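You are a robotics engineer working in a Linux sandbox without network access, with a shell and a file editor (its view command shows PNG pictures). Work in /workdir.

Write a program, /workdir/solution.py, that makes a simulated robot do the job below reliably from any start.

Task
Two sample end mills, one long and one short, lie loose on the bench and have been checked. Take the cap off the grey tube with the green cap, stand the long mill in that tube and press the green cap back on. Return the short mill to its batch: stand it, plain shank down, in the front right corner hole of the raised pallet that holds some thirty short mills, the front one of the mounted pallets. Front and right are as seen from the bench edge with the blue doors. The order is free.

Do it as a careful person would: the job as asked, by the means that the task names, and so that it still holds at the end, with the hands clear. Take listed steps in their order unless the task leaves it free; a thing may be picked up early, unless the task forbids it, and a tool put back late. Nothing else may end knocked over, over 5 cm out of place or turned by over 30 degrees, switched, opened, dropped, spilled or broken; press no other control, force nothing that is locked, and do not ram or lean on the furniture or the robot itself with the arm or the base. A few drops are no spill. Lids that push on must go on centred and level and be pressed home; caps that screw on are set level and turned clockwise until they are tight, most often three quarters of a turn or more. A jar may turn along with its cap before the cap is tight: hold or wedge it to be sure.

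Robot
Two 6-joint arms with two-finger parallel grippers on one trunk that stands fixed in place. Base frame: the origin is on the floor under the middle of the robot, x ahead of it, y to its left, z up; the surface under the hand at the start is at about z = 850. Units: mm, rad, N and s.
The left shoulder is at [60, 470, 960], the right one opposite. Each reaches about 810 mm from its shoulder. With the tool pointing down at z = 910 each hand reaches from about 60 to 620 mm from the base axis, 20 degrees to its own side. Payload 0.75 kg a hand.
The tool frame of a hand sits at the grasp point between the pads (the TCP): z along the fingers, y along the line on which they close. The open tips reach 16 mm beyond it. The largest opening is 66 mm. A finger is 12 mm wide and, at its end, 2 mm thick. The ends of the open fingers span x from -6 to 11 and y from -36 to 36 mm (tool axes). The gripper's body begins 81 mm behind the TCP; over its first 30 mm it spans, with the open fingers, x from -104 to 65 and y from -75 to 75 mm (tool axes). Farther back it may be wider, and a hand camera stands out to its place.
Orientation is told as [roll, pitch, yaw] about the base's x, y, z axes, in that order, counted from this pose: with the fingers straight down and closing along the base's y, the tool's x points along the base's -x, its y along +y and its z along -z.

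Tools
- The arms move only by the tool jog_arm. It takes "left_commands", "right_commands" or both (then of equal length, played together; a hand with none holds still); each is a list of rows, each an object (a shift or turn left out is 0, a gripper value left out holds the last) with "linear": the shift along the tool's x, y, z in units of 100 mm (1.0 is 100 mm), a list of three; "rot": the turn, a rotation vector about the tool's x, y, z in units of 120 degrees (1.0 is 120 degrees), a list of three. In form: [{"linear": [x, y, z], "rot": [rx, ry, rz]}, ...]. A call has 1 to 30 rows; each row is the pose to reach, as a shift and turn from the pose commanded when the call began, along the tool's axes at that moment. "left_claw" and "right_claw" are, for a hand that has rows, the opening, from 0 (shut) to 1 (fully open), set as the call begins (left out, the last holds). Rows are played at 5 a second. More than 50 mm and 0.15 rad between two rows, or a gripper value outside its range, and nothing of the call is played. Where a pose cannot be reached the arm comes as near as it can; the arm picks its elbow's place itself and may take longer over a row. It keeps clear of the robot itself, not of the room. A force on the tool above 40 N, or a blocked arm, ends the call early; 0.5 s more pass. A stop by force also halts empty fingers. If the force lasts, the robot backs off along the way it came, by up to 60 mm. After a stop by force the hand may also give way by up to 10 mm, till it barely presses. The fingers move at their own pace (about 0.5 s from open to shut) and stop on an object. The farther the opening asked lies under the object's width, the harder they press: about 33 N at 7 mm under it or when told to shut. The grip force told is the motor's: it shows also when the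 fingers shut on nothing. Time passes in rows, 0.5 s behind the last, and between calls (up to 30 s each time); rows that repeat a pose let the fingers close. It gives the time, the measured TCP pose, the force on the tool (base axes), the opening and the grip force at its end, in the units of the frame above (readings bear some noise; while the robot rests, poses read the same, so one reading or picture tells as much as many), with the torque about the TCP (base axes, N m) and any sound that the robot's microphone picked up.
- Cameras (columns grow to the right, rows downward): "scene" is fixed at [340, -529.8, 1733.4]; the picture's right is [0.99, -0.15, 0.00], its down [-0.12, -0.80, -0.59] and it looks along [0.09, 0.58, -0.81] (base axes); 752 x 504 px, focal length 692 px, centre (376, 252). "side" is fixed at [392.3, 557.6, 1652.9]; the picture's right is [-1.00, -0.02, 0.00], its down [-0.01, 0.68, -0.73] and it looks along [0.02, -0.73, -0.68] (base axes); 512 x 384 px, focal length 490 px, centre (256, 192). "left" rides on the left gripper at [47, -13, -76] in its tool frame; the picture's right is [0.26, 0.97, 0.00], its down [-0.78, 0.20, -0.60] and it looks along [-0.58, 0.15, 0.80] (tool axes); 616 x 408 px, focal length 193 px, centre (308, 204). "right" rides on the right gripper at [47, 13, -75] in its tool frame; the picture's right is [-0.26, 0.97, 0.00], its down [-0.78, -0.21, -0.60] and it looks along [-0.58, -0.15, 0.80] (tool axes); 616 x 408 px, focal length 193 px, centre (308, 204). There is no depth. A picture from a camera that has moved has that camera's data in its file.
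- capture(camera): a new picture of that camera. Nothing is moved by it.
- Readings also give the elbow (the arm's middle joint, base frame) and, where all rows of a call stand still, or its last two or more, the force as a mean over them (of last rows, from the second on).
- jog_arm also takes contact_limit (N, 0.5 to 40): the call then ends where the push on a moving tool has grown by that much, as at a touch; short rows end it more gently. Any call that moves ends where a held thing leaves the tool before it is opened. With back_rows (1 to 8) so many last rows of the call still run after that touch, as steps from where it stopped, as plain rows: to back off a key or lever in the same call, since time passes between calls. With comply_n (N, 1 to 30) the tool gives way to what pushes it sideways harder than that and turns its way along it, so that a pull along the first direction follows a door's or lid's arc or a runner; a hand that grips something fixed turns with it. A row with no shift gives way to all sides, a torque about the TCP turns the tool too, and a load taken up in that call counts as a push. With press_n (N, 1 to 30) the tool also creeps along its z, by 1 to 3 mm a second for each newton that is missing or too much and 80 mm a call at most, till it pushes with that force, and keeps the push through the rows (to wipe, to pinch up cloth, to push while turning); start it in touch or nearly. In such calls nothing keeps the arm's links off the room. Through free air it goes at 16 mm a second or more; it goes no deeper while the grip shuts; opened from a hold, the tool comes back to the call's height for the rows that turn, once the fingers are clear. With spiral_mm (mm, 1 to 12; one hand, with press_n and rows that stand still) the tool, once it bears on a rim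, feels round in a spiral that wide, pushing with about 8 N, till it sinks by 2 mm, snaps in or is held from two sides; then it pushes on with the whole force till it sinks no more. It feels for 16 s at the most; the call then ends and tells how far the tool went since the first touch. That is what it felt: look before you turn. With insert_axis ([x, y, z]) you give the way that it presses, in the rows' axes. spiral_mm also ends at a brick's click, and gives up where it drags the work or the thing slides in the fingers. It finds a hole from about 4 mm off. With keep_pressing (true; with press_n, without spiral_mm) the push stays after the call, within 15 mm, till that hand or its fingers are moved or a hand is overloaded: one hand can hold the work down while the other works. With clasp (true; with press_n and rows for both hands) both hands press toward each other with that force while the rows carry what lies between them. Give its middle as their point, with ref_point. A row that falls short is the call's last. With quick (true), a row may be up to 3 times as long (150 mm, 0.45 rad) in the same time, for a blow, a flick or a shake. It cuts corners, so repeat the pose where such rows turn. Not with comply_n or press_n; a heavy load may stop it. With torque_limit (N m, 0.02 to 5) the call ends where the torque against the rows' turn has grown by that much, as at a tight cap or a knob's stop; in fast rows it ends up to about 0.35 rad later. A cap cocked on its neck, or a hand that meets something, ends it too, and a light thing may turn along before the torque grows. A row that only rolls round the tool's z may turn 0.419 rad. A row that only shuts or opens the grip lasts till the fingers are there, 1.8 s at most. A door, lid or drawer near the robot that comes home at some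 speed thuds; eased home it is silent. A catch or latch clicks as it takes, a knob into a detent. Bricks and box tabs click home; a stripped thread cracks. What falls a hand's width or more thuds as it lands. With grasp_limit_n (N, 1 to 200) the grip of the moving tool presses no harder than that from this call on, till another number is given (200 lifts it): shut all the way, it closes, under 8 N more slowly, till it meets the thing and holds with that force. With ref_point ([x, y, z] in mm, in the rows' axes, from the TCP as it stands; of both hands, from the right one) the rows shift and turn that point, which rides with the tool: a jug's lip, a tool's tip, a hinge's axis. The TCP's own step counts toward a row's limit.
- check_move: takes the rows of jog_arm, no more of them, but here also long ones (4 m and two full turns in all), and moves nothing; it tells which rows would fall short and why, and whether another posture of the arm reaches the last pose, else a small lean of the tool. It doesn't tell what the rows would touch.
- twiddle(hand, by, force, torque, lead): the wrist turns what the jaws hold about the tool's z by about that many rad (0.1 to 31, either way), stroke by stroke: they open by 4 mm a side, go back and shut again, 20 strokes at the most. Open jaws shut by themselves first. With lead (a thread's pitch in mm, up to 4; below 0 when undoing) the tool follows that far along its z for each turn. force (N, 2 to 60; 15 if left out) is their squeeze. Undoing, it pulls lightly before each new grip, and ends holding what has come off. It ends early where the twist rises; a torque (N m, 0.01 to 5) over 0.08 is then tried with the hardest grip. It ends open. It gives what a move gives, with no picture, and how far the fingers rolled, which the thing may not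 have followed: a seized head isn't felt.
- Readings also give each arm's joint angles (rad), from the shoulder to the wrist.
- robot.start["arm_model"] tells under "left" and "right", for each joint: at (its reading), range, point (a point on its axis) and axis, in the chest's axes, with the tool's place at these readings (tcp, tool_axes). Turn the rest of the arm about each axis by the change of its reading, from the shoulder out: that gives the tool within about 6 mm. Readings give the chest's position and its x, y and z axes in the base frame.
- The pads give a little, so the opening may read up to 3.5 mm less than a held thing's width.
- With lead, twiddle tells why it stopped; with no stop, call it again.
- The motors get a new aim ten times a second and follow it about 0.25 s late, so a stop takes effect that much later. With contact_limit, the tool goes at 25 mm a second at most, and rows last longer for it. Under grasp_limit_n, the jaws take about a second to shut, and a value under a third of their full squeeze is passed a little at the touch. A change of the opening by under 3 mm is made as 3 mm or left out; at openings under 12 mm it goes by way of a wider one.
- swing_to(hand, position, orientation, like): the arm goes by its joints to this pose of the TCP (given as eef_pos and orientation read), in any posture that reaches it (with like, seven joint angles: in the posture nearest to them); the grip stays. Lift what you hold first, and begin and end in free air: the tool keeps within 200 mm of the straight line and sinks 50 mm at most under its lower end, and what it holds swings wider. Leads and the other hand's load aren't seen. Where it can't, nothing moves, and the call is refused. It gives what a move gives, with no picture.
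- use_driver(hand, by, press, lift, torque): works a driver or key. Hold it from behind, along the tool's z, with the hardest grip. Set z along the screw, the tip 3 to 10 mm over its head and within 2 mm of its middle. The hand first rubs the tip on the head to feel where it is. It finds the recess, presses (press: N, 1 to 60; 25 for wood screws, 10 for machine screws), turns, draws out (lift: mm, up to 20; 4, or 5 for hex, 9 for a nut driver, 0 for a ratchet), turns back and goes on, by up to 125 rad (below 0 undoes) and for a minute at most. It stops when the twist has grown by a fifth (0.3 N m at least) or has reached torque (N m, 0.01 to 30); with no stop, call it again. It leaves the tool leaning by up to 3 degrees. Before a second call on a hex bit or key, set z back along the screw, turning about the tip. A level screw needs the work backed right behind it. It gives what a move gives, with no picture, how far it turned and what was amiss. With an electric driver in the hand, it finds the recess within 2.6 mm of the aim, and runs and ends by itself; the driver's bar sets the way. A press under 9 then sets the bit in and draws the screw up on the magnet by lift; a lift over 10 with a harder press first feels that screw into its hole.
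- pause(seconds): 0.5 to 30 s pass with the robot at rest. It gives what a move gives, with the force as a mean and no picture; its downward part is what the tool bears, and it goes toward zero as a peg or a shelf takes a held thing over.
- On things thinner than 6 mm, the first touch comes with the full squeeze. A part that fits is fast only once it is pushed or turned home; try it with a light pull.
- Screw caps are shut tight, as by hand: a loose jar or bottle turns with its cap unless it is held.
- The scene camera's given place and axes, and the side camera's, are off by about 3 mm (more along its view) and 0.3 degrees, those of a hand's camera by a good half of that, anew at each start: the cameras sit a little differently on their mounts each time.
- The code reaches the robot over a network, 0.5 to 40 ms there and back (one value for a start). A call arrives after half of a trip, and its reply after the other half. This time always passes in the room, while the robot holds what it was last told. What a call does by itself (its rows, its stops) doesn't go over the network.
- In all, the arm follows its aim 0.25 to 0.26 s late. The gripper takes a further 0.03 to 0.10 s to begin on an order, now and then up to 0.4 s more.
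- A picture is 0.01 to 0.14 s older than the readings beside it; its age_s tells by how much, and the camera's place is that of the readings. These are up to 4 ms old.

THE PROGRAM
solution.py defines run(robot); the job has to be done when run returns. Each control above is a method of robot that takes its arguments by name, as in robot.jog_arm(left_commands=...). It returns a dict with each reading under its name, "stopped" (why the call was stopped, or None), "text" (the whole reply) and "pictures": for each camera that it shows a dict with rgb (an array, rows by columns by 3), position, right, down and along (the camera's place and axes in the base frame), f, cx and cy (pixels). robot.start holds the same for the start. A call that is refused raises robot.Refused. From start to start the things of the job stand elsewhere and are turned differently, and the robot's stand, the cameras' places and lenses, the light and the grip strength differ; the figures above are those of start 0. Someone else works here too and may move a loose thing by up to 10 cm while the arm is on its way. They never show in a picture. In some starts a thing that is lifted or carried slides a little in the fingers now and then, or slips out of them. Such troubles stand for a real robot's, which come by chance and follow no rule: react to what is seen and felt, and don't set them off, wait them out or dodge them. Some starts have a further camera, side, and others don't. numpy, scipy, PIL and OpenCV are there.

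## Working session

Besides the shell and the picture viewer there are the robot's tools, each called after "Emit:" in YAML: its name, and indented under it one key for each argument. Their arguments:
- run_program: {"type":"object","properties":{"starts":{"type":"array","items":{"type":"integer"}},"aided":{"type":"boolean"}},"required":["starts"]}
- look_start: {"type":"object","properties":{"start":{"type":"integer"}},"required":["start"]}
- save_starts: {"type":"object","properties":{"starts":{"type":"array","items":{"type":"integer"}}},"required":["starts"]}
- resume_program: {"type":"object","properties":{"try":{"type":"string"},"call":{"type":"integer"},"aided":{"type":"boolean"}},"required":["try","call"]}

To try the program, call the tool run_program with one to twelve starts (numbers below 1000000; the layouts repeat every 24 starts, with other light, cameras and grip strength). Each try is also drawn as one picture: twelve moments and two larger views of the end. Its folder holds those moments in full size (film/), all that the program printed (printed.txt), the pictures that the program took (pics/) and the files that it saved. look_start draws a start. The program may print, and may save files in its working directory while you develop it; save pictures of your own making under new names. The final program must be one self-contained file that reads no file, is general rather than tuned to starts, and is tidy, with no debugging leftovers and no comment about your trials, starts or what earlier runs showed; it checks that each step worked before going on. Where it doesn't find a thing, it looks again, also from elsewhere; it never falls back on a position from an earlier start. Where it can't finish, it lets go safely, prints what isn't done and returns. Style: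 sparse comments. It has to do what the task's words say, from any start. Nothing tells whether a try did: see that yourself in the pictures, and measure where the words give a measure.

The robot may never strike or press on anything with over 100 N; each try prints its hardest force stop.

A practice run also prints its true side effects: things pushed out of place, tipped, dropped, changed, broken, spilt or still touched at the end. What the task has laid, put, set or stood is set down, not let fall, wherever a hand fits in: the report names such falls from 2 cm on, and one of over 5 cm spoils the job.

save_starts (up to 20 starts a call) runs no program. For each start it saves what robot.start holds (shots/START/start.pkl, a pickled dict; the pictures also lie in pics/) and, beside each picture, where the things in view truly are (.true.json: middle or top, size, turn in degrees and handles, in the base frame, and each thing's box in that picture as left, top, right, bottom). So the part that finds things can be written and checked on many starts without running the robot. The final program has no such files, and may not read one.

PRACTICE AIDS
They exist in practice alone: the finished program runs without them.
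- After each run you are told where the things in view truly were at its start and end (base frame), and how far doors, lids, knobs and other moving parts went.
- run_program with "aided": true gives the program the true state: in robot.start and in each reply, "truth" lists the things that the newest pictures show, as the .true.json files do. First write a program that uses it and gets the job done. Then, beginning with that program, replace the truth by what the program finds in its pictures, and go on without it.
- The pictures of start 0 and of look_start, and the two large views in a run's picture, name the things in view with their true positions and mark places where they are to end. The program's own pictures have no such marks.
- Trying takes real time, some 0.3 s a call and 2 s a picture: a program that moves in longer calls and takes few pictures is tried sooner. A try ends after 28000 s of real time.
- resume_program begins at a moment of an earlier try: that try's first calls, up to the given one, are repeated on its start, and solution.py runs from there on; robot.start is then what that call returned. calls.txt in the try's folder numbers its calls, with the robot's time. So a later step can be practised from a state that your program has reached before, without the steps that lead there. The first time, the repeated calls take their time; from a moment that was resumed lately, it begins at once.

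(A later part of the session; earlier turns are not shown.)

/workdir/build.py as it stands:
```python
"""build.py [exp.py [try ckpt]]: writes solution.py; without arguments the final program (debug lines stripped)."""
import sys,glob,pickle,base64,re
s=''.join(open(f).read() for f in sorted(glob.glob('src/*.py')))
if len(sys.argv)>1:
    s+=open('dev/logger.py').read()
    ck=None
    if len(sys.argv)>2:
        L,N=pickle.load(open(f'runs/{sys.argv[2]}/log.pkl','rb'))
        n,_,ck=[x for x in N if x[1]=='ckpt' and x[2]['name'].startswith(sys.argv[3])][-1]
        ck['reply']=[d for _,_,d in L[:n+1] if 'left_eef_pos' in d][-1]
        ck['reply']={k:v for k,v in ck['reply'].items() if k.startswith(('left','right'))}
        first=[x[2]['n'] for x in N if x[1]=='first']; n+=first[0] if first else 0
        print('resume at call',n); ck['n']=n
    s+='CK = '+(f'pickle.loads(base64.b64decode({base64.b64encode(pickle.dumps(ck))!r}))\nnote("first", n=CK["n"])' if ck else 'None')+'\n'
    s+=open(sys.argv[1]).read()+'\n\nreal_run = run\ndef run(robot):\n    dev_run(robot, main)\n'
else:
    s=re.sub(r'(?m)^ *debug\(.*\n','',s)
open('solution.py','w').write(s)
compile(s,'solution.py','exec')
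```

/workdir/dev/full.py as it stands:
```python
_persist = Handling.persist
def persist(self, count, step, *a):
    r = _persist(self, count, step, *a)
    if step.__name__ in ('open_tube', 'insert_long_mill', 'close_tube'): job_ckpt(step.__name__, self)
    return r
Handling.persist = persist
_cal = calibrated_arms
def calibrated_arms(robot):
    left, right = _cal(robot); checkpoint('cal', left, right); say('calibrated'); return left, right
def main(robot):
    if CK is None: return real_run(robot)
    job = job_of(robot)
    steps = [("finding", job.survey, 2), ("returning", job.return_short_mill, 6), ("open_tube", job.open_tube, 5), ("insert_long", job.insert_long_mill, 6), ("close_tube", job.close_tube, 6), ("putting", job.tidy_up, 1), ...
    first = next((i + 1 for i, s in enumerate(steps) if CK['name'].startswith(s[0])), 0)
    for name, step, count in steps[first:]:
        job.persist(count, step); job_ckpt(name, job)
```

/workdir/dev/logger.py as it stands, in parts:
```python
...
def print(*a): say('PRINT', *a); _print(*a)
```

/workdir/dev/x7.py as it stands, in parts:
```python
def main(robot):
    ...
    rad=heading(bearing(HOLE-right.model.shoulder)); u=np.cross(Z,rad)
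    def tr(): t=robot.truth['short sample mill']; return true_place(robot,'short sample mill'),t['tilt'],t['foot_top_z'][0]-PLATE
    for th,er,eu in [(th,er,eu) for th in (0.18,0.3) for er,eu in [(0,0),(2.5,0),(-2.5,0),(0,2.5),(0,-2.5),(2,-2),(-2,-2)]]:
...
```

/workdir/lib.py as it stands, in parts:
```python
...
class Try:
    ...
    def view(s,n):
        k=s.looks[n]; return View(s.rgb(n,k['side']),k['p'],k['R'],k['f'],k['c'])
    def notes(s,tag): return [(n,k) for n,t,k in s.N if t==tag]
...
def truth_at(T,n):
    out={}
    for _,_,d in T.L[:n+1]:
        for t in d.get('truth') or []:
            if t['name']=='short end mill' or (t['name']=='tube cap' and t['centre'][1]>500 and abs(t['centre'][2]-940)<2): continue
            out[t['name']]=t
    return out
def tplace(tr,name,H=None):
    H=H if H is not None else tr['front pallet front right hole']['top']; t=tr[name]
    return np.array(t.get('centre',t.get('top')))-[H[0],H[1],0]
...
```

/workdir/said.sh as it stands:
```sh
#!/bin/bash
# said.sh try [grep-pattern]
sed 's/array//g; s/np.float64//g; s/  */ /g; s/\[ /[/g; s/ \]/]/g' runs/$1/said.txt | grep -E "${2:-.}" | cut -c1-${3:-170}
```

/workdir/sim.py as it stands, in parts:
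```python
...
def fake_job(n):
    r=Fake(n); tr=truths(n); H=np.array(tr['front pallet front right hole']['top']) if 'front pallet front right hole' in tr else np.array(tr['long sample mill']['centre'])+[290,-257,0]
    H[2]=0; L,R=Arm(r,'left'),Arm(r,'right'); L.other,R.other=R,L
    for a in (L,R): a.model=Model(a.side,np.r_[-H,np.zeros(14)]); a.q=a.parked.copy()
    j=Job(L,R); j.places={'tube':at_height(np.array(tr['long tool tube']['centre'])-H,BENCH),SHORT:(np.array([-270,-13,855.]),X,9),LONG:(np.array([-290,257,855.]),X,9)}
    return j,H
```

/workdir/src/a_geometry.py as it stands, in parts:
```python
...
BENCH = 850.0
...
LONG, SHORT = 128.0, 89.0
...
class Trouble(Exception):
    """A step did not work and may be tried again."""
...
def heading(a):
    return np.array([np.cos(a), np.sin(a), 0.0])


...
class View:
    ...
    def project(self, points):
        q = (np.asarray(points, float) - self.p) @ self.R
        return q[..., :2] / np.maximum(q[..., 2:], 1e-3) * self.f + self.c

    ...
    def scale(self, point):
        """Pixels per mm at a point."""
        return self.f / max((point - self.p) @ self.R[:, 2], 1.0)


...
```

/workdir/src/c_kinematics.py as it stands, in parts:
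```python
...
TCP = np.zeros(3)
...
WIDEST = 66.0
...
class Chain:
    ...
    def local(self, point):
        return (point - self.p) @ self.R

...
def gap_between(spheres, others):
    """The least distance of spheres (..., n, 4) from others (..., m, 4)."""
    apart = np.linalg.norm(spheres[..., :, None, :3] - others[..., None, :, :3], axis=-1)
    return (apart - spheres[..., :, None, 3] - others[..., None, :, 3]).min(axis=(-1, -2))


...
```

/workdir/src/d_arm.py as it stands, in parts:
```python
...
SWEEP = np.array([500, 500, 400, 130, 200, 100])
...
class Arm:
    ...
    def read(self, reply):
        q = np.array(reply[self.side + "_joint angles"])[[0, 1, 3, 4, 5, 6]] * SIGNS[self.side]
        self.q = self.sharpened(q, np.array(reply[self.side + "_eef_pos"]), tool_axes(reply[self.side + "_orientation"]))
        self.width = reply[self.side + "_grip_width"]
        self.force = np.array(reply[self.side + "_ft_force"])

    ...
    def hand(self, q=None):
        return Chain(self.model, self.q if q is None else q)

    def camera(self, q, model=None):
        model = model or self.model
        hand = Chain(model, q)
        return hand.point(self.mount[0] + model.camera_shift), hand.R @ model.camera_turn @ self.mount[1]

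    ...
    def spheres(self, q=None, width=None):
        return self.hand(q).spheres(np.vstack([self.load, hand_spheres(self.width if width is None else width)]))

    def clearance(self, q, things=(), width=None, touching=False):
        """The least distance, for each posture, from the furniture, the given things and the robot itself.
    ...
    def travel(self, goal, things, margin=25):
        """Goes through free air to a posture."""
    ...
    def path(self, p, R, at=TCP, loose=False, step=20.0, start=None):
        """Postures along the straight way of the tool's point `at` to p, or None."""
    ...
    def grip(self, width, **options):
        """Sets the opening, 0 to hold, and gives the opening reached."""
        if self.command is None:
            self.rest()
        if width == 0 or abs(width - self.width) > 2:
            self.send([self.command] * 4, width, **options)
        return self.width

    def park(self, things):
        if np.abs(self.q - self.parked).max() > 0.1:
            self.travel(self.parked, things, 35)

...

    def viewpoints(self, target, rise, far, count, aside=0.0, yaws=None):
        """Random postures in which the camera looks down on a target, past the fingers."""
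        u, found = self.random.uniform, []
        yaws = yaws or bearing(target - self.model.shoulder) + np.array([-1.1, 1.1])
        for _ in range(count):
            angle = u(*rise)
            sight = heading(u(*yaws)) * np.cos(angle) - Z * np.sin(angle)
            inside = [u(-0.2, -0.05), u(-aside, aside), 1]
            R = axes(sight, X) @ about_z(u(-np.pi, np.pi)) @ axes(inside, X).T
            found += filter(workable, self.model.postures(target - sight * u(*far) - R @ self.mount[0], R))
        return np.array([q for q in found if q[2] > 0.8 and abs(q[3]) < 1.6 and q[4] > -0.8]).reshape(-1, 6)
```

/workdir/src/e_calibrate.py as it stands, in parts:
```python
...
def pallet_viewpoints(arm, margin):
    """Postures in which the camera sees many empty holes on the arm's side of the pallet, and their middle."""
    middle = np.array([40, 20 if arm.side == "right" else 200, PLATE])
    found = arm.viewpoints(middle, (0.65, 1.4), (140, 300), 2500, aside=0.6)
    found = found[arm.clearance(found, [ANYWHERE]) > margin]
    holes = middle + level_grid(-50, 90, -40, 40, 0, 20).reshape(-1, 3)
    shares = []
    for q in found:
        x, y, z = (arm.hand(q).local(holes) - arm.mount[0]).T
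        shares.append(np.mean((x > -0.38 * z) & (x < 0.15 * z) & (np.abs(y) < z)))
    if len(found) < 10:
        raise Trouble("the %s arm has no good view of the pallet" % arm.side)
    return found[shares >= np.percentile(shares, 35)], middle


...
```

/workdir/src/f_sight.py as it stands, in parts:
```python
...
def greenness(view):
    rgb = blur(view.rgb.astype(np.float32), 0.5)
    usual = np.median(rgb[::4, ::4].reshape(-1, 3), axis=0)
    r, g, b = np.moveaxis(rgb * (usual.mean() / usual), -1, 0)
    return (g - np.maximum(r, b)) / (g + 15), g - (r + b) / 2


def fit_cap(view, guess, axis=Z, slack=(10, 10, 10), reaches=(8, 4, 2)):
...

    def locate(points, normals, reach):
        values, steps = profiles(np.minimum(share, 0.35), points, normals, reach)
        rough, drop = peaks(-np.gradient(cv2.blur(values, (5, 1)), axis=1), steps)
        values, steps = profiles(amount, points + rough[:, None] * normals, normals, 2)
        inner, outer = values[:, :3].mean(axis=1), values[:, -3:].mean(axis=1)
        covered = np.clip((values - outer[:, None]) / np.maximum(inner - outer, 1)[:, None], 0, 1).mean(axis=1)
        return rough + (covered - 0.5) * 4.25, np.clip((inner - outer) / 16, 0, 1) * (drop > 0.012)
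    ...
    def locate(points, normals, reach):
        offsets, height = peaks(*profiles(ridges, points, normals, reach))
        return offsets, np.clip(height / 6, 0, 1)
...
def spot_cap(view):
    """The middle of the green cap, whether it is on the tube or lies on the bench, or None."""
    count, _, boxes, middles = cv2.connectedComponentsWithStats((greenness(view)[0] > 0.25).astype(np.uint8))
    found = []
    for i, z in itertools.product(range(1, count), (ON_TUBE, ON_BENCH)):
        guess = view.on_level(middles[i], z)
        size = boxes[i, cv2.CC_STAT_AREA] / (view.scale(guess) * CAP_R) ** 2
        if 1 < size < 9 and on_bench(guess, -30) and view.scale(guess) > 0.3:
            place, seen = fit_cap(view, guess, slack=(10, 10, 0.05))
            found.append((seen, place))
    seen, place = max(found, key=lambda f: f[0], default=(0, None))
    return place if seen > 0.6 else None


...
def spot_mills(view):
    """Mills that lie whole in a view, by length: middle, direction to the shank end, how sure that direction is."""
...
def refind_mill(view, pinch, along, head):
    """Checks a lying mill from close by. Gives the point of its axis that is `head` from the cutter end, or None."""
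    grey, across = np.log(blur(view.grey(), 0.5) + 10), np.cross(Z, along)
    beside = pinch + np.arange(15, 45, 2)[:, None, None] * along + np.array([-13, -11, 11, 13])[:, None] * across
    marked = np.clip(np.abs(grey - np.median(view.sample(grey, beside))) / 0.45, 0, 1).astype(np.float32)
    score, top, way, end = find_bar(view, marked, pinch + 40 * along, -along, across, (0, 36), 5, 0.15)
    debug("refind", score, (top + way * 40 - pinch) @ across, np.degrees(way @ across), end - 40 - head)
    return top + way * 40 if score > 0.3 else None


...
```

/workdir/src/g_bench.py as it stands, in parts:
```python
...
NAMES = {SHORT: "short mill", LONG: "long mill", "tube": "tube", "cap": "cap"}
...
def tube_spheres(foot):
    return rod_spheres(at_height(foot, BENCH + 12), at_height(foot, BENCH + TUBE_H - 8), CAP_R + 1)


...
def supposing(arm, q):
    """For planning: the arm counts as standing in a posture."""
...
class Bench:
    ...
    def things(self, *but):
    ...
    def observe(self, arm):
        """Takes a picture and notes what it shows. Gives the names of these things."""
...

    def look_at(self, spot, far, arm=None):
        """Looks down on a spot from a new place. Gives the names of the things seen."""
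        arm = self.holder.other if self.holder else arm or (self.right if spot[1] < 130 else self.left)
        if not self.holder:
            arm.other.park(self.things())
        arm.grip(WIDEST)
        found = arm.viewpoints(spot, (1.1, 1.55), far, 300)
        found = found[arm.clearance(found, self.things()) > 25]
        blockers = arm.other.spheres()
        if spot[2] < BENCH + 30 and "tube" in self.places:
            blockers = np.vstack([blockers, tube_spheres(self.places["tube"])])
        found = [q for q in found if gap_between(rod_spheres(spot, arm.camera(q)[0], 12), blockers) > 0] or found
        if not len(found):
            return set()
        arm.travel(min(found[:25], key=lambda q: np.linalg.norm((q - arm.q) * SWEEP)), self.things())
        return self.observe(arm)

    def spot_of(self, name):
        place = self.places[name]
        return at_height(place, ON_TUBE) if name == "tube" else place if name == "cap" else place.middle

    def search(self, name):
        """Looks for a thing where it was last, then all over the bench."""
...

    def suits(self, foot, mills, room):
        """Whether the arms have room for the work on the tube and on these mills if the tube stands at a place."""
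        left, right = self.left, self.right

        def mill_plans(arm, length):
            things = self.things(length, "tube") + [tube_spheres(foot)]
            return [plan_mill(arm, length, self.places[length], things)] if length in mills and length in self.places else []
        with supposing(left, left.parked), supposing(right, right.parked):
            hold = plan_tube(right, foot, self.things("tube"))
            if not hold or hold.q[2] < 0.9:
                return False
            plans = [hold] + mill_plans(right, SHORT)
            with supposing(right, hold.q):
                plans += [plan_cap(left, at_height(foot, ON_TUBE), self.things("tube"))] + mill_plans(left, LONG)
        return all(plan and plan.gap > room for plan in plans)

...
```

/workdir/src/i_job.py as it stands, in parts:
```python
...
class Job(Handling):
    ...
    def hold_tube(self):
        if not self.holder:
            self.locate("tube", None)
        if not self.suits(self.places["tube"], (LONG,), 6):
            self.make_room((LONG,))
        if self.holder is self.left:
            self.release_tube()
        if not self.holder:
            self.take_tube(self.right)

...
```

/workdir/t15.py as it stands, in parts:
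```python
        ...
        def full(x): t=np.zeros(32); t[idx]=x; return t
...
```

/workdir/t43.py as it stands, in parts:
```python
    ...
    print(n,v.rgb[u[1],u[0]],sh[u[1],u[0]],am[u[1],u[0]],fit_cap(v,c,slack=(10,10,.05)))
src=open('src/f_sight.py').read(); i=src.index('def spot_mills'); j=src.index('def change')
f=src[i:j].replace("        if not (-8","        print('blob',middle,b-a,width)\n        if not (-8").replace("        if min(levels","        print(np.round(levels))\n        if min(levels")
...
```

View /workdir/v/a.png

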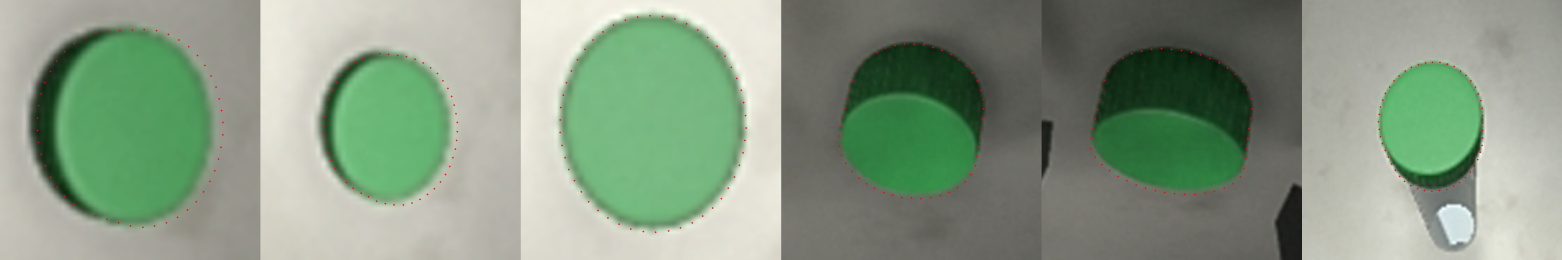

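```bash
cd /workdir && python - <<'E'
def sub(f,a,b,n=1):
    s=open(f).read(); assert s.count(a)>=1,(f,a); open(f,'w').write(s.replace(a,b))
sub('src/f_sight.py','(greenness(view)[0] > 0.25)','(greenness(view)[0] > 0.17)')
sub('src/f_sight.py','return place if seen > 0.6 else None','return place if seen > 0.4 else None')
sub('src/f_sight.py','''    """Checks a lying mill from close by. Gives the point of its axis that is `head` from the cutter end, or None."""''','''    """Checks from close by that a mill lies under the fingers. Gives the point of its axis at the pinch, or None."""''')
sub('src/f_sight.py','return top + way * 40 if score > 0.3 else None','return top + way * 40 if score > 0.45 and end > 40 + head - 8 else None')
sub('src/d_arm.py','''    def viewpoints(self''','''    def in_view(self, q, points):
        """The share of the points that the camera would see past the fingers."""
        x, y, z = (self.hand(q).local(points) - self.mount[0]).T
        return np.mean((x > -0.42 * z) & (x < 0.15 * z) & (np.abs(y) < z))

    def viewpoints(self''')
sub('src/e_calibrate.py','''    shares = []
    for q in found:
        x, y, z = (arm.hand(q).local(holes) - arm.mount[0]).T
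        shares.append(np.mean((x > -0.38 * z) & (x < 0.15 * z) & (np.abs(y) < z)))
''','''    shares = [arm.in_view(q, holes) for q in found]
''')
s=open('src/g_bench.py').read(); i=s.index('    def look_at('); j=s.index('    def spot_of(')
s=s[:i]+'''    def good_viewpoints(self, arm, spot, far, extent):
        """Postures from which the stretch of `extent` to either side of a spot is seen, as far as it can be."""
        found = arm.viewpoints(spot, (1.1, 1.55), far, 400)
        found = found[arm.clearance(found, self.things(), WIDEST) > 25]
        blockers = arm.other.spheres()
        if spot[2] < BENCH + 30 and "tube" in self.places:
            blockers = np.vstack([blockers, tube_spheres(self.places["tube"])])
        points, shares = spot + np.outer([-1, 0, 1], extent), []
        for q in found[:120]:
            rays = np.linspace(points, [arm.camera(q)[0]] * 3, 16).reshape(-1, 3)
            shares.append(arm.in_view(q, points) + (gap_between(np.insert(rays, 3, 10, axis=1), blockers) > 0))
        return [q for q, share in zip(found, shares) if share == max(shares)]

    def look_at(self, spot, far, first=None, extent=TCP):
        """Looks down on a spot from a new place. Gives the names of the things seen."""
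        first = first or (self.right if spot[1] < 130 else self.left)
        for arm in [self.holder.other] if self.holder else [first, first.other]:
            with supposing(arm.other, arm.other.q if self.holder else arm.other.parked):
                found = self.good_viewpoints(arm, spot, far, extent)
            if found:
                if not self.holder:
                    arm.other.park(self.things())
                arm.grip(WIDEST)
                arm.travel(min(found[:12], key=lambda q: np.linalg.norm((q - arm.q) * SWEEP)), self.things())
                return self.observe(arm)
        return set()

'''+s[j:]
i=s.index('    def locate('); j=s.index('    def suits(')
s=s[:i]+'''    def locate(self, name, arm=None):
        """Has a close look at a thing. For a mill it goes on till it is clear which end is the shank."""
        for _ in range(8):
            if name not in self.places:
                self.search(name)
            mill = name in (SHORT, LONG) and self.places[name]
            if name not in self.look_at(self.spot_of(name), (170, 240), arm, mill.along * (name / 2 + 16) if mill else TCP):
                self.search(name)
            elif not mill or self.places[name].sure > 1:
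                return
        raise Trouble("the %s was not seen well enough" % NAMES[name])

'''+s[j:]
open('src/g_bench.py','w').write(s)
sub('src/i_job.py','self.locate("tube", None)','self.locate("tube")')
sub('src/g_bench.py','''                if not self.holder:
                    arm.other.park(self.things())
                arm.grip''','''                if not self.holder:
                    arm.other.park(self.things())
                arm.grip''')
E
cat > t45.py <<'E'
"""score spot_cap / spot_mills on all logged looks of the given tries"""
from lib import *
caps=[];mills=[]
for d in sorted(sum([glob.glob(f'runs/{a}*') for a in sys.argv[1:]],[])):
    T=Try(os.path.basename(d)); cal=[n for n,k in T.notes('ckpt') if k['name']=='cal']
    if not cal: continue
    sees=[int(l[1:l.index(']')]) for l in open(d+'/said.txt') if '] sees ' in l]
    for n in sees:
        v=T.view(n); tr=truth_at(T,n); c=spot_cap(v); g=tplace(tr,'tube cap'); u=v.project(g)
        if c is not None:
            caps.append(np.linalg.norm(c-g))
            if caps[-1]>4: print(d,n,'cap',c,g)
        for L,(m,al,sure) in spot_mills(v).items():
            nm='long sample mill' if L==LONG else 'short sample mill'; g=tplace(tr,nm); a=heading(np.radians(tr[nm]['yaw']+90))
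            mills.append((L,np.linalg.norm(m-g),sure*np.sign(al@a),v.scale(m)))
            if mills[-1][1]>6 or mills[-1][2]<0: print(d,n,L,m,g,f'{mills[-1][2]:.2f}')
m=np.array(mills); print(len(caps),np.percentile(caps,[50,90,100]))
np.set_printoptions(precision=2)
for L in (SHORT,LONG):
    for near in (0,1):
        k=m[(m[:,0]==L)&((m[:,3]>0.7)==near)]
        if len(k): print(L,near,len(k),'err',np.percentile(k[:,1],[50,90,100]),'sure',np.percentile(k[:,2],[0,10,50,90]))
E
python t45.py 017; python build.py dev/full.py
```

```text
runs/017_start0 269 128.0 [-295.8  260.1  855. ] [-290.  256.  855.] 0.99
runs/017_start1 263 128.0 [-253.7  324.6  855. ] [-254.  325.  855.] -0.33
runs/017_start1 271 128.0 [-253.8  324.9  855. ] [-254.  325.  855.] -0.38
runs/017_start1 279 128.0 [-253.7  324.9  855. ] [-254.  325.  855.] -0.12
runs/017_start1 287 128.0 [-253.7  324.7  855. ] [-254.  325.  855.] -0.23
runs/017_start1 291 128.0 [-253.9  324.8  855. ] [-254.  325.  855.] -0.39
runs/017_start13 238 128.0 [-289.   256.9  855. ] [-290.  256.  855.] -0.17
runs/017_start13 424 128.0 [-291.5  256.5  855. ] [-290.  256.  855.] -0.06
90 [1.  1.6 2.8]
89.0 0 3 err [1.34 3.27 3.75] sure [0.77 0.83 1.05 1.24]
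89.0 1 8 err [1.08 2.   2.26] sure [0.85 0.9  1.3  1.68]
128.0 0 45 err [1.65 2.36 3.14] sure [-0.17  0.33  1.06  1.49]
128.0 1 15 err [1.65 3.25 7.08] sure [-0.39 -0.36  0.78  1.18]
```

Emit:
run_program:
  starts: [13,20,4,5,7,8]
  aided: true

```text
start 13: the program ran to its end; ended at 371 s after 348 calls; force stops 3, the hardest at 40 N; side effects: tube tipped; tube was pushed out of place; picture: runs/018_start13/film.png
truly, at the start (base frame, mm): long tool tube middle [571.0, 128.0, 917.0], turned 144.0 degrees; long sample mill middle [391.0, 150.0, 855.0], turned -90.0 degrees; tube top [571.0, 128.0, 854.0], turned 144.0 degrees; short sample mill middle [411.0, -120.0, 855.0], turned -90.0 degrees; front pallet front right hole top [681.0, -107.0, 977.0], turned -90.0 degrees; tube cap middle [400.0, 650.0, 940.0], turned -90.0 degrees; tube cap middle [400.0, 570.0, 940.0], turned -90.0 degrees; short tool tube middle [400.0, 650.0, 897.0], turned -90.0 degrees; short tool tube middle [400.0, 570.0, 897.0], turned -90.0 degrees; air valve middle [409.0, 925.0, 1000.0], turned to 90.0 degrees (shut 0.0, open 90.0); axis carriage middle [604.0, 710.0, 1313.0], slid to 0.0 (shut 0.0, open 490.0)
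truly, at the end (base frame, mm): long tool tube middle [595.0, 173.0, 865.0], turned 143.0 degrees; long sample mill middle [391.0, 150.0, 855.0], turned -90.0 degrees; tube top [558.0, 122.0, 864.0], turned 143.0 degrees; short sample mill middle [682.0, -106.0, 1021.0], turned 129.0 degrees; front pallet front right hole top [681.0, -106.0, 977.0], turned -90.0 degrees; tube cap middle [400.0, 570.0, 940.0], turned -90.0 degrees; short tool tube middle [400.0, 570.0, 897.0], turned -90.0 degrees; tube cap middle [400.0, 650.0, 940.0], turned -90.0 degrees; short tool tube middle [400.0, 650.0, 897.0], turned -90.0 degrees; axis carriage middle [604.0, 710.0, 1313.0], slid to 0.0 (shut 0.0, open 490.0); measure key middle [660.0, 330.0, 889.0], slid to -0.0 (shut 0.0, open 4.0)
truly, parts that move: air valve turns from 0 (shut) to 90 (open) degrees: 90 at the start, 90 to 90 on the way, 90 at the end; axis carriage slides from 0 (shut) to 490 (open) mm: 0 at the start, 0 to 0 on the way, 0 at the end; measure key slides from 0 (shut) to 4 (open) mm: -0 at the start, -0 to -0 on the way, -0 at the end; gauge probe slides from 0 (shut) to 80 (open) mm: 0 at the start, 0 to 0 on the way, 0 at the end; top left drawer slides from 0 (shut) to 400 (open) mm: 0 at the start, 0 to 0 on the way, 0 at the end; pulse key slides from 0 (shut) to 4 (open) mm: -0 at the start, -0 to -0 on the way, -0 at the end
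the fingers missed the tube
the right arm was stopped on its way: stopped (right hand): the force on the tool passed its limit at 40 N (the readings are from after the stop); the commanded pose is now the measured one
the right arm was stopped on its way: stopped (right hand): the force on the tool passed its limit at 40 N (the readings are from after the stop); the commanded pose is now the measured one
the right arm was stopped on its way: stopped (right hand): the force on the tool passed its limit at 40 N (the readings are from after the stop); the commanded pose is now the measured one
the tube was not found
the tube was not found
Not done: packing the long mill, since the tube was not found.

start 20: the program ran to its end; ended at 622 s after 580 calls; force stops 0; side effects: none; picture: runs/018_start20/film.png
truly, at the start (base frame, mm): long tool tube middle [264.0, 71.0, 917.0], turned -12.0 degrees; long sample mill middle [291.0, 150.0, 855.0], turned -90.0 degrees; tube top [264.0, 71.0, 854.0], turned -12.0 degrees; short sample mill middle [310.0, -120.0, 855.0], turned -90.0 degrees; front pallet front right hole top [581.0, -107.0, 977.0], turned -90.0 degrees; tube cap middle [264.0, 71.0, 980.0], turned -12.0 degrees; short end mill middle [581.0, -47.0, 1021.0], turned 157.0 degrees; short end mill middle [581.0, -27.0, 1021.0], turned -108.0 degrees; short end mill middle [581.0, -7.0, 1021.0], turned 136.0 degrees; short end mill middle [601.0, -46.0, 1021.0], turned -174.0 degrees; short end mill middle [601.0, -27.0, 1021.0], turned 79.0 degrees; short end mill middle [601.0, -7.0, 1021.0], turned 82.0 degrees; short end mill middle [621.0, -47.0, 1021.0], turned -128.0 degrees; short end mill middle [621.0, -27.0, 1021.0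], turned 44.0 degrees; short end mill middle [621.0, -7.0, 1021.0], turned 147.0 degrees; short end mill middle [641.0, -67.0, 1021.0], turned 159.0 degrees
truly, at the end (base frame, mm): long tool tube middle [266.0, 70.0, 917.0], turned -11.0 degrees; long sample mill middle [266.0, 64.0, 918.0], turned 14.0 degrees; tube top [266.0, 70.0, 854.0], turned -11.0 degrees; short sample mill middle [582.0, -106.0, 1021.0], turned -132.0 degrees; front pallet front right hole top [581.0, -107.0, 977.0], turned -90.0 degrees; tube cap middle [300.0, 570.0, 940.0], turned -90.0 degrees; short tool tube middle [300.0, 570.0, 897.0], turned -90.0 degrees; tube cap middle [300.0, 650.0, 940.0], turned -90.0 degrees; measure key middle [560.0, 330.0, 889.0], slid to -0.0 (shut 0.0, open 4.0); short tool tube middle [300.0, 650.0, 897.0], turned -90.0 degrees; gauge probe middle [616.0, 346.0, 897.0], slid to 0.0 (shut 0.0, open 80.0); tube cap middle [266.0, 70.0, 980.0], turned -13.0 degrees; tool pallet middle [600.0, -340.0, 870.0], turned -90.0 degrees; pulse key middle [546.0, -675.0, 909.0], slid to -0.0 (shut 0.0, open 4.0)
truly, parts that move: measure key slides from 0 (shut) to 4 (open) mm: -0 at the start, -0 to -0 on the way, -0 at the end; gauge probe slides from 0 (shut) to 80 (open) mm: 0 at the start, 0 to 0 on the way, 0 at the end; pulse key slides from 0 (shut) to 4 (open) mm: -0 at the start, -0 to -0 on the way, -0 at the end
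the short mill is not where it was
the cap did not go on

start 4: the program ran to its end; ended at 392 s after 356 calls; force stops 0; side effects: none; picture: runs/018_start4/film.png
truly, at the start (base frame, mm): long tool tube middle [367.0, -61.0, 917.0], turned 101.0 degrees; long sample mill middle [341.0, 150.0, 855.0], turned -90.0 degrees; tube top [367.0, -61.0, 854.0], turned 101.0 degrees; short sample mill middle [360.0, -120.0, 855.0], turned -90.0 degrees; front pallet front right hole top [631.0, -107.0, 977.0], turned -90.0 degrees; tube cap middle [367.0, -61.0, 980.0], turned 101.0 degrees; short end mill middle [631.0, -7.0, 1021.0], turned 136.0 degrees; short end mill middle [631.0, -27.0, 1021.0], turned -108.0 degrees; short end mill middle [631.0, -47.0, 1021.0], turned 157.0 degrees; short end mill middle [651.0, -7.0, 1021.0], turned 82.0 degrees; short end mill middle [651.0, -27.0, 1021.0], turned 79.0 degrees; short end mill middle [651.0, -46.0, 1021.0], turned -174.0 degrees; short end mill middle [671.0, -7.0, 1021.0], turned 147.0 degrees; short end mill middle [671.0, -27.0, 1021.0], turned 44.0 degrees; short end mill middle [671.0, -47.0, 1021.0], turned -128.0 degrees; short end mill middle [691.0, -7.0, 1021.0], turned 86.0 degrees
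truly, at the end (base frame, mm): long tool tube middle [364.0, -61.0, 917.0], turned 97.0 degrees; long sample mill middle [365.0, -62.0, 918.0], turned 40.0 degrees; tube top [364.0, -61.0, 854.0], turned 97.0 degrees; short sample mill middle [631.0, -106.0, 1021.0], turned -166.0 degrees; front pallet front right hole top [631.0, -107.0, 977.0], turned -90.0 degrees; tube cap middle [350.0, 570.0, 940.0], turned -90.0 degrees; short tool tube middle [350.0, 570.0, 897.0], turned -90.0 degrees; tube cap middle [350.0, 650.0, 940.0], turned -90.0 degrees; short tool tube middle [350.0, 650.0, 897.0], turned -90.0 degrees; measure key middle [610.0, 330.0, 889.0], slid to -0.0 (shut 0.0, open 4.0); tube cap middle [365.0, -61.0, 980.0], turned 94.0 degrees; gauge probe middle [666.0, 346.0, 897.0], slid to 0.0 (shut 0.0, open 80.0); tool pallet middle [650.0, -340.0, 870.0], turned -90.0 degrees
truly, parts that move: measure key slides from 0 (shut) to 4 (open) mm: -0 at the start, -0 to -0 on the way, -0 at the end; gauge probe slides from 0 (shut) to 80 (open) mm: 0 at the start, 0 to 0 on the way, 0 at the end
the short mill is not where it was

start 5: the program ran to its end; ended at 956 s after 950 calls; force stops 0; side effects: none; picture: runs/018_start5/film.png
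truly, at the start (base frame, mm): long tool tube middle [333.0, 101.0, 917.0], turned 69.0 degrees; long sample mill middle [341.0, 200.0, 855.0], turned -90.0 degrees; tube top [333.0, 101.0, 854.0], turned 69.0 degrees; short sample mill middle [361.0, -70.0, 855.0], turned -90.0 degrees; front pallet front right hole top [631.0, -57.0, 977.0], turned -90.0 degrees; tube cap middle [333.0, 101.0, 980.0], turned 69.0 degrees; short end mill middle [631.0, 43.0, 1021.0], turned 136.0 degrees; short end mill middle [631.0, 23.0, 1021.0], turned -108.0 degrees; pulse key middle [596.0, -625.0, 909.0], slid to -0.0 (shut 0.0, open 4.0); short end mill middle [651.0, 44.0, 1021.0], turned 82.0 degrees; short end mill middle [631.0, 4.0, 1021.0], turned 157.0 degrees; short end mill middle [651.0, 23.0, 1021.0], turned 79.0 degrees; short end mill middle [651.0, 4.0, 1021.0], turned -174.0 degrees; short end mill middle [671.0, 43.0, 1021.0], turned 147.0 degrees; short end mill middle [671.0, 24.0, 1021.0], turned 44.0 degrees
truly, at the end (base frame, mm): long tool tube middle [331.0, 100.0, 917.0], turned 74.0 degrees; long sample mill middle [328.0, 96.0, 918.0], turned 48.0 degrees; tube top [331.0, 100.0, 854.0], turned 74.0 degrees; short sample mill middle [631.0, -56.0, 1021.0], turned 113.0 degrees; front pallet front right hole top [631.0, -56.0, 977.0], turned -90.0 degrees; tube cap middle [350.0, 620.0, 940.0], turned -90.0 degrees; short tool tube middle [350.0, 620.0, 897.0], turned -90.0 degrees; tube cap middle [350.0, 700.0, 940.0], turned -90.0 degrees; tube cap middle [390.0, 214.0, 857.0], turned 93.0 degrees; measure key middle [610.0, 380.0, 889.0], slid to -0.0 (shut 0.0, open 4.0); short tool tube middle [350.0, 700.0, 897.0], turned -90.0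 degrees; gauge probe middle [666.0, 396.0, 897.0], slid to 0.0 (shut 0.0, open 80.0); pulse key middle [596.0, -625.0, 909.0], slid to -0.0 (shut 0.0, open 4.0)
truly, parts that move: pulse key slides from 0 (shut) to 4 (open) mm: -0 at the start, -0 to -0 on the way, -0 at the end; measure key slides from 0 (shut) to 4 (open) mm: -0 at the start, -0 to -0 on the way, -0 at the end; gauge probe slides from 0 (shut) to 80 (open) mm: 0 at the start, 0 to 0 on the way, 0 at the end
the cap sits askew in the fingers
the cap did not go on
the cap did not go on
the cap sits askew in the fingers
the cap did not go on
the cap sits askew in the fingers
the cap sits askew in the fingers
Not done: packing the long mill, since the cap sits askew in the fingers.

start 7: the program ran to its end; ended at 419 s after 379 calls; force stops 0; side effects: none; picture: runs/018_start7/film.png
truly, at the start (base frame, mm): long tool tube middle [384.0, -17.0, 917.0], turned -22.0 degrees; long sample mill middle [391.0, 150.0, 855.0], turned -90.0 degrees; tube top [384.0, -17.0, 854.0], turned -22.0 degrees; short sample mill middle [410.0, -120.0, 855.0], turned -90.0 degrees; front pallet front right hole top [681.0, -107.0, 977.0], turned -90.0 degrees; tube cap middle [384.0, -17.0, 980.0], turned -22.0 degrees; short end mill middle [681.0, -47.0, 1021.0], turned 157.0 degrees; short end mill middle [681.0, -27.0, 1021.0], turned -108.0 degrees; short end mill middle [681.0, -7.0, 1021.0], turned 136.0 degrees
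truly, at the end (base frame, mm): long tool tube middle [385.0, -17.0, 917.0], turned -19.0 degrees; long sample mill middle [384.0, -21.0, 918.0], turned 40.0 degrees; tube top [385.0, -17.0, 854.0], turned -19.0 degrees; short sample mill middle [680.0, -107.0, 1021.0], turned 138.0 degrees; front pallet front right hole top [681.0, -107.0, 977.0], turned -90.0 degrees; tube cap middle [400.0, 570.0, 940.0], turned -90.0 degrees; short tool tube middle [400.0, 570.0, 897.0], turned -90.0 degrees; tube cap middle [400.0, 650.0, 940.0], turned -90.0 degrees; short tool tube middle [400.0, 650.0, 897.0], turned -90.0 degrees; measure key middle [660.0, 330.0, 889.0], slid to -0.0 (shut 0.0, open 4.0); tube cap middle [385.0, -17.0, 980.0], turned -28.0 degrees
truly, parts that move: measure key slides from 0 (shut) to 4 (open) mm: -0 at the start, -0 to -0 on the way, -0 at the end; pulse key slides from 0 (shut) to 4 (open) mm: -0 at the start, -0 to -0 on the way, -0 at the end; gauge probe slides from 0 (shut) to 80 (open) mm: 0 at the start, 0 to 0 on the way, 0 at the end
the hole is out of reach

start 8: the program ran to its end; ended at 402 s after 359 calls; force stops 0; side effects: none; picture: runs/018_start8/film.png
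truly, at the start (base frame, mm): long tool tube middle [312.0, -61.0, 917.0], turned 94.0 degrees; long sample mill middle [291.0, 100.0, 855.0], turned -90.0 degrees; tube top [312.0, -61.0, 854.0], turned 94.0 degrees; short sample mill middle [311.0, -170.0, 855.0], turned -90.0 degrees; front pallet front right hole top [581.0, -157.0, 977.0], turned -90.0 degrees; tube cap middle [300.0, 520.0, 940.0], turned -90.0 degrees; tube cap middle [312.0, -61.0, 980.0], turned 94.0 degrees; tube cap middle [300.0, 600.0, 940.0], turned -90.0 degrees; short tool tube middle [300.0, 520.0, 897.0], turned -90.0 degrees; short tool tube middle [300.0, 600.0, 897.0], turned -90.0 degrees; short end mill middle [581.0, -96.0, 1021.0], turned 157.0 degrees; short end mill middle [581.0, -77.0, 1021.0], turned -108.0 degrees; short end mill middle [581.0, -57.0, 1021.0], turned 136.0 degrees; short end mill middle [601.0, -96.0, 1021.0], turned -174.0 degrees; short end mill middle [601.0, -77.0, 1021.0], turned 79.0 degrees; short end mill middle [601.0, -56.0, 1021.0], turned 82.0 degrees
truly, at the end (base frame, mm): long tool tube middle [311.0, -61.0, 917.0], turned 95.0 degrees; long sample mill middle [312.0, -62.0, 918.0], turned 38.0 degrees; tube top [311.0, -61.0, 854.0], turned 95.0 degrees; short sample mill middle [582.0, -156.0, 1021.0], turned -80.0 degrees; front pallet front right hole top [581.0, -156.0, 977.0], turned -90.0 degrees; tube cap middle [300.0, 520.0, 940.0], turned -90.0 degrees; tube cap middle [300.0, 600.0, 940.0], turned -90.0 degrees; short tool tube middle [300.0, 520.0, 897.0], turned -90.0 degrees; short tool tube middle [300.0, 600.0, 897.0], turned -90.0 degrees; measure key middle [560.0, 280.0, 889.0], slid to -0.0 (shut 0.0,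 open 4.0); tool pallet middle [600.0, -390.0, 870.0], turned -90.0 degrees; tube cap middle [312.0, -61.0, 980.0], turned 93.0 degrees; gauge probe middle [616.0, 296.0, 897.0], slid to 0.0 (shut 0.0, open 80.0); short end mill middle [581.0, -96.0, 1021.0], turned 157.0 degrees; short end mill middle [601.0, -96.0, 1021.0], turned -174.0 degrees; short end mill middle [581.0, -77.0, 1021.0], turned -108.0 degrees
truly, parts that move: measure key slides from 0 (shut) to 4 (open) mm: -0 at the start, -0 to -0 on the way, -0 at the end; gauge probe slides from 0 (shut) to 80 (open) mm: 0 at the start, 0 to 0 on the way, 0 at the end; axis carriage slides from 0 (shut) to 490 (open) mm: 0 at the start, 0 to 0 on the way, 0 at the end
the short mill is not where it was
```

```bash
cd /workdir
for s in 13 20 4 5 7 8; do echo == $s; ./said.sh 018_start$s "PRINT|\] in |stands|pressed|through|Trace|Error|\] on |into|down" 130; done
```

```text
== 13
[168] in [-2.7 3.2 -1.3] [-1.1 0.4 -9.7]
[170] down [-1.7 0.1 -3.4]
[174] stands 0.79 [0.7 0.4 8.] 44.72
[199] PRINT the fingers missed the tube
[203] PRINT the right arm was stopped on its way: stopped (right hand): the force on the tool passed its limit at 40 N (the readin
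[207] PRINT the right arm was stopped on its way: stopped (right hand): the force on the tool passed its limit at 40 N (the readin
[210] PRINT the right arm was stopped on its way: stopped (right hand): the force on the tool passed its limit at 40 N (the readin
[344] PRINT the tube was not found
[345] PRINT the tube was not found
[345] PRINT Not done: packing the long mill, since the tube was not found.
== 20
[174] PRINT the short mill is not where it was
[272] in [-2.9 3.2 -0.6] [-1.2 -0. -10.4]
[274] down [-0.8 -1.1 -4.1]
[278] stands 0.76 [0.4 0.3 8.] 45.91
[368] into tube [1.2 -1.8 2.3]
[369] down [-2.2 0.4 -2.2]
[373] through 0.65
[427] on [-1.4 -0.3 13.3] [-1.8 1. -8.5]
[452] on [-1.3 -0.3 13.7] [-1.8 2.1 -8.9]
[479] on [-1.2 -0.5 12.9] [-1.5 1.5 -8.3]
[513] on [0.1 0.5 12.6] [-2.3 2.2 -8.6]
[514] PRINT the cap did not go on
[561] on [-0.1 -0.3 12.7] [-1.1 -0.3 0.7]
[565] pressed 14 heard: snap
== 4
[153] PRINT the short mill is not where it was
[191] in [-3.2 4.7 -0.7] [-0.7 -1.3 -10.3]
[193] down [-2.3 -0.6 -2.7]
[197] stands 0.74 [0.2 0.1 8.] 44.54
[280] into tube [0.6 -0.8 2.4]
[281] down [-0. 0.8 -3.4]
[285] through 0.90
[336] on [0.3 0.2 13.3] [0.8 -0.1 0.2]
[341] pressed 18 heard: snap
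== 5
[176] in [-3.8 5. 0.1] [-0.3 -1.8 -11.1]
[178] down [-0.8 -1. -2.5]
[182] stands 0.70 [0.4 0.3 8.] 43.94
[279] into tube [1.3 -0.1 2.]
[280] down [-1.5 -0.2 -4.4]
[284] through 0.86
[321] on [0.4 0.1 12.7] [-2.7 1.6 -11.4]
[345] on [0.9 -0.4 13.] [-3.3 2.6 -11.4]
[370] on [0.6 -0.2 12.6] [-2.8 2.2 -10.6]
[399] PRINT the cap sits askew in the fingers
[460] on [0.9 -1. 13.7] [-3.3 2.9 -10.9]
[470] on [0.3 -0.5 11.1] [-3.4 2.5 -11.]
[503] on [0.6 -1.2 12.5] [-2.8 3. -10.8]
[530] on [2.4 -0.3 12.6] [-3.9 1.6 -10.6]
[531] PRINT the cap did not go on
[589] on [0.1 -0.4 11.2] [-1.9 1.8 -10.4]
[615] on [0. -0.5 10.7] [-2.4 2.3 -10.2]
[647] on [-0.3 -1.2 12.4] [-2. 2.5 -10.4]
[669] on [-0.1 -1.9 12.8] [-1.6 3.3 -10.5]
[670] PRINT the cap did not go on
[716] PRINT the cap sits askew in the fingers
[768] on [-0.4 -0.5 11.4] [-1.6 2.3 -9.9]
[786] on [0.3 -0.3 12.6] [-2.9 2.6 -10.6]
[815] on [0.6 -0.1 14.1] [-2.7 2.6 -10.8]
[825] on [0.6 -0.1 10.3] [-1.9 2. -9.9]
[826] PRINT the cap did not go on
[879] on [0.7 -0.1 12.7] [-2.4 1.9 -10.5]
[908] on [-0.1 -1.4 13.1] [-1.9 2.2 -10.5]
[930] PRINT the cap sits askew in the fingers
[938] PRINT the cap sits askew in the fingers
[940] PRINT Not done: packing the long mill, since the cap sits askew in the fingers.
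== 7
[156] PRINT the hole is out of reach
[195] in [-3.5 4. -1.8] [-0.3 -0.5 -9.2]
[197] down [-0.1 -0.1 -3.7]
[201] stands 0.72 [-0.4 -0.3 8.] 45.40
[285] into tube [0. 0.7 1.1]
[286] down [-0.3 1.3 -4.]
[290] through 0.69
[342] on [0.3 -0.4 14.7] [-2.3 2.2 -8.9]
[359] on [0.1 0. 12.] [0.2 -0.2 0.1]
[364] pressed 18 heard: snap
== 8
[152] PRINT the short mill is not where it was
[195] in [-2.7 3.5 -1.8] [-1.1 0.1 -9.2]
[197] down [-1. -0.6 -3.9]
[201] stands 0.77 [0.4 0.3 8.] 45.22
[293] into tube [0.4 -1.2 -0.]
[294] down [-0.9 1.1 -2.8]
[298] through 0.97
[339] on [0. -0. 13.3] [-0.1 -0.6 0.3]
[343] pressed 14 heard: snap
```

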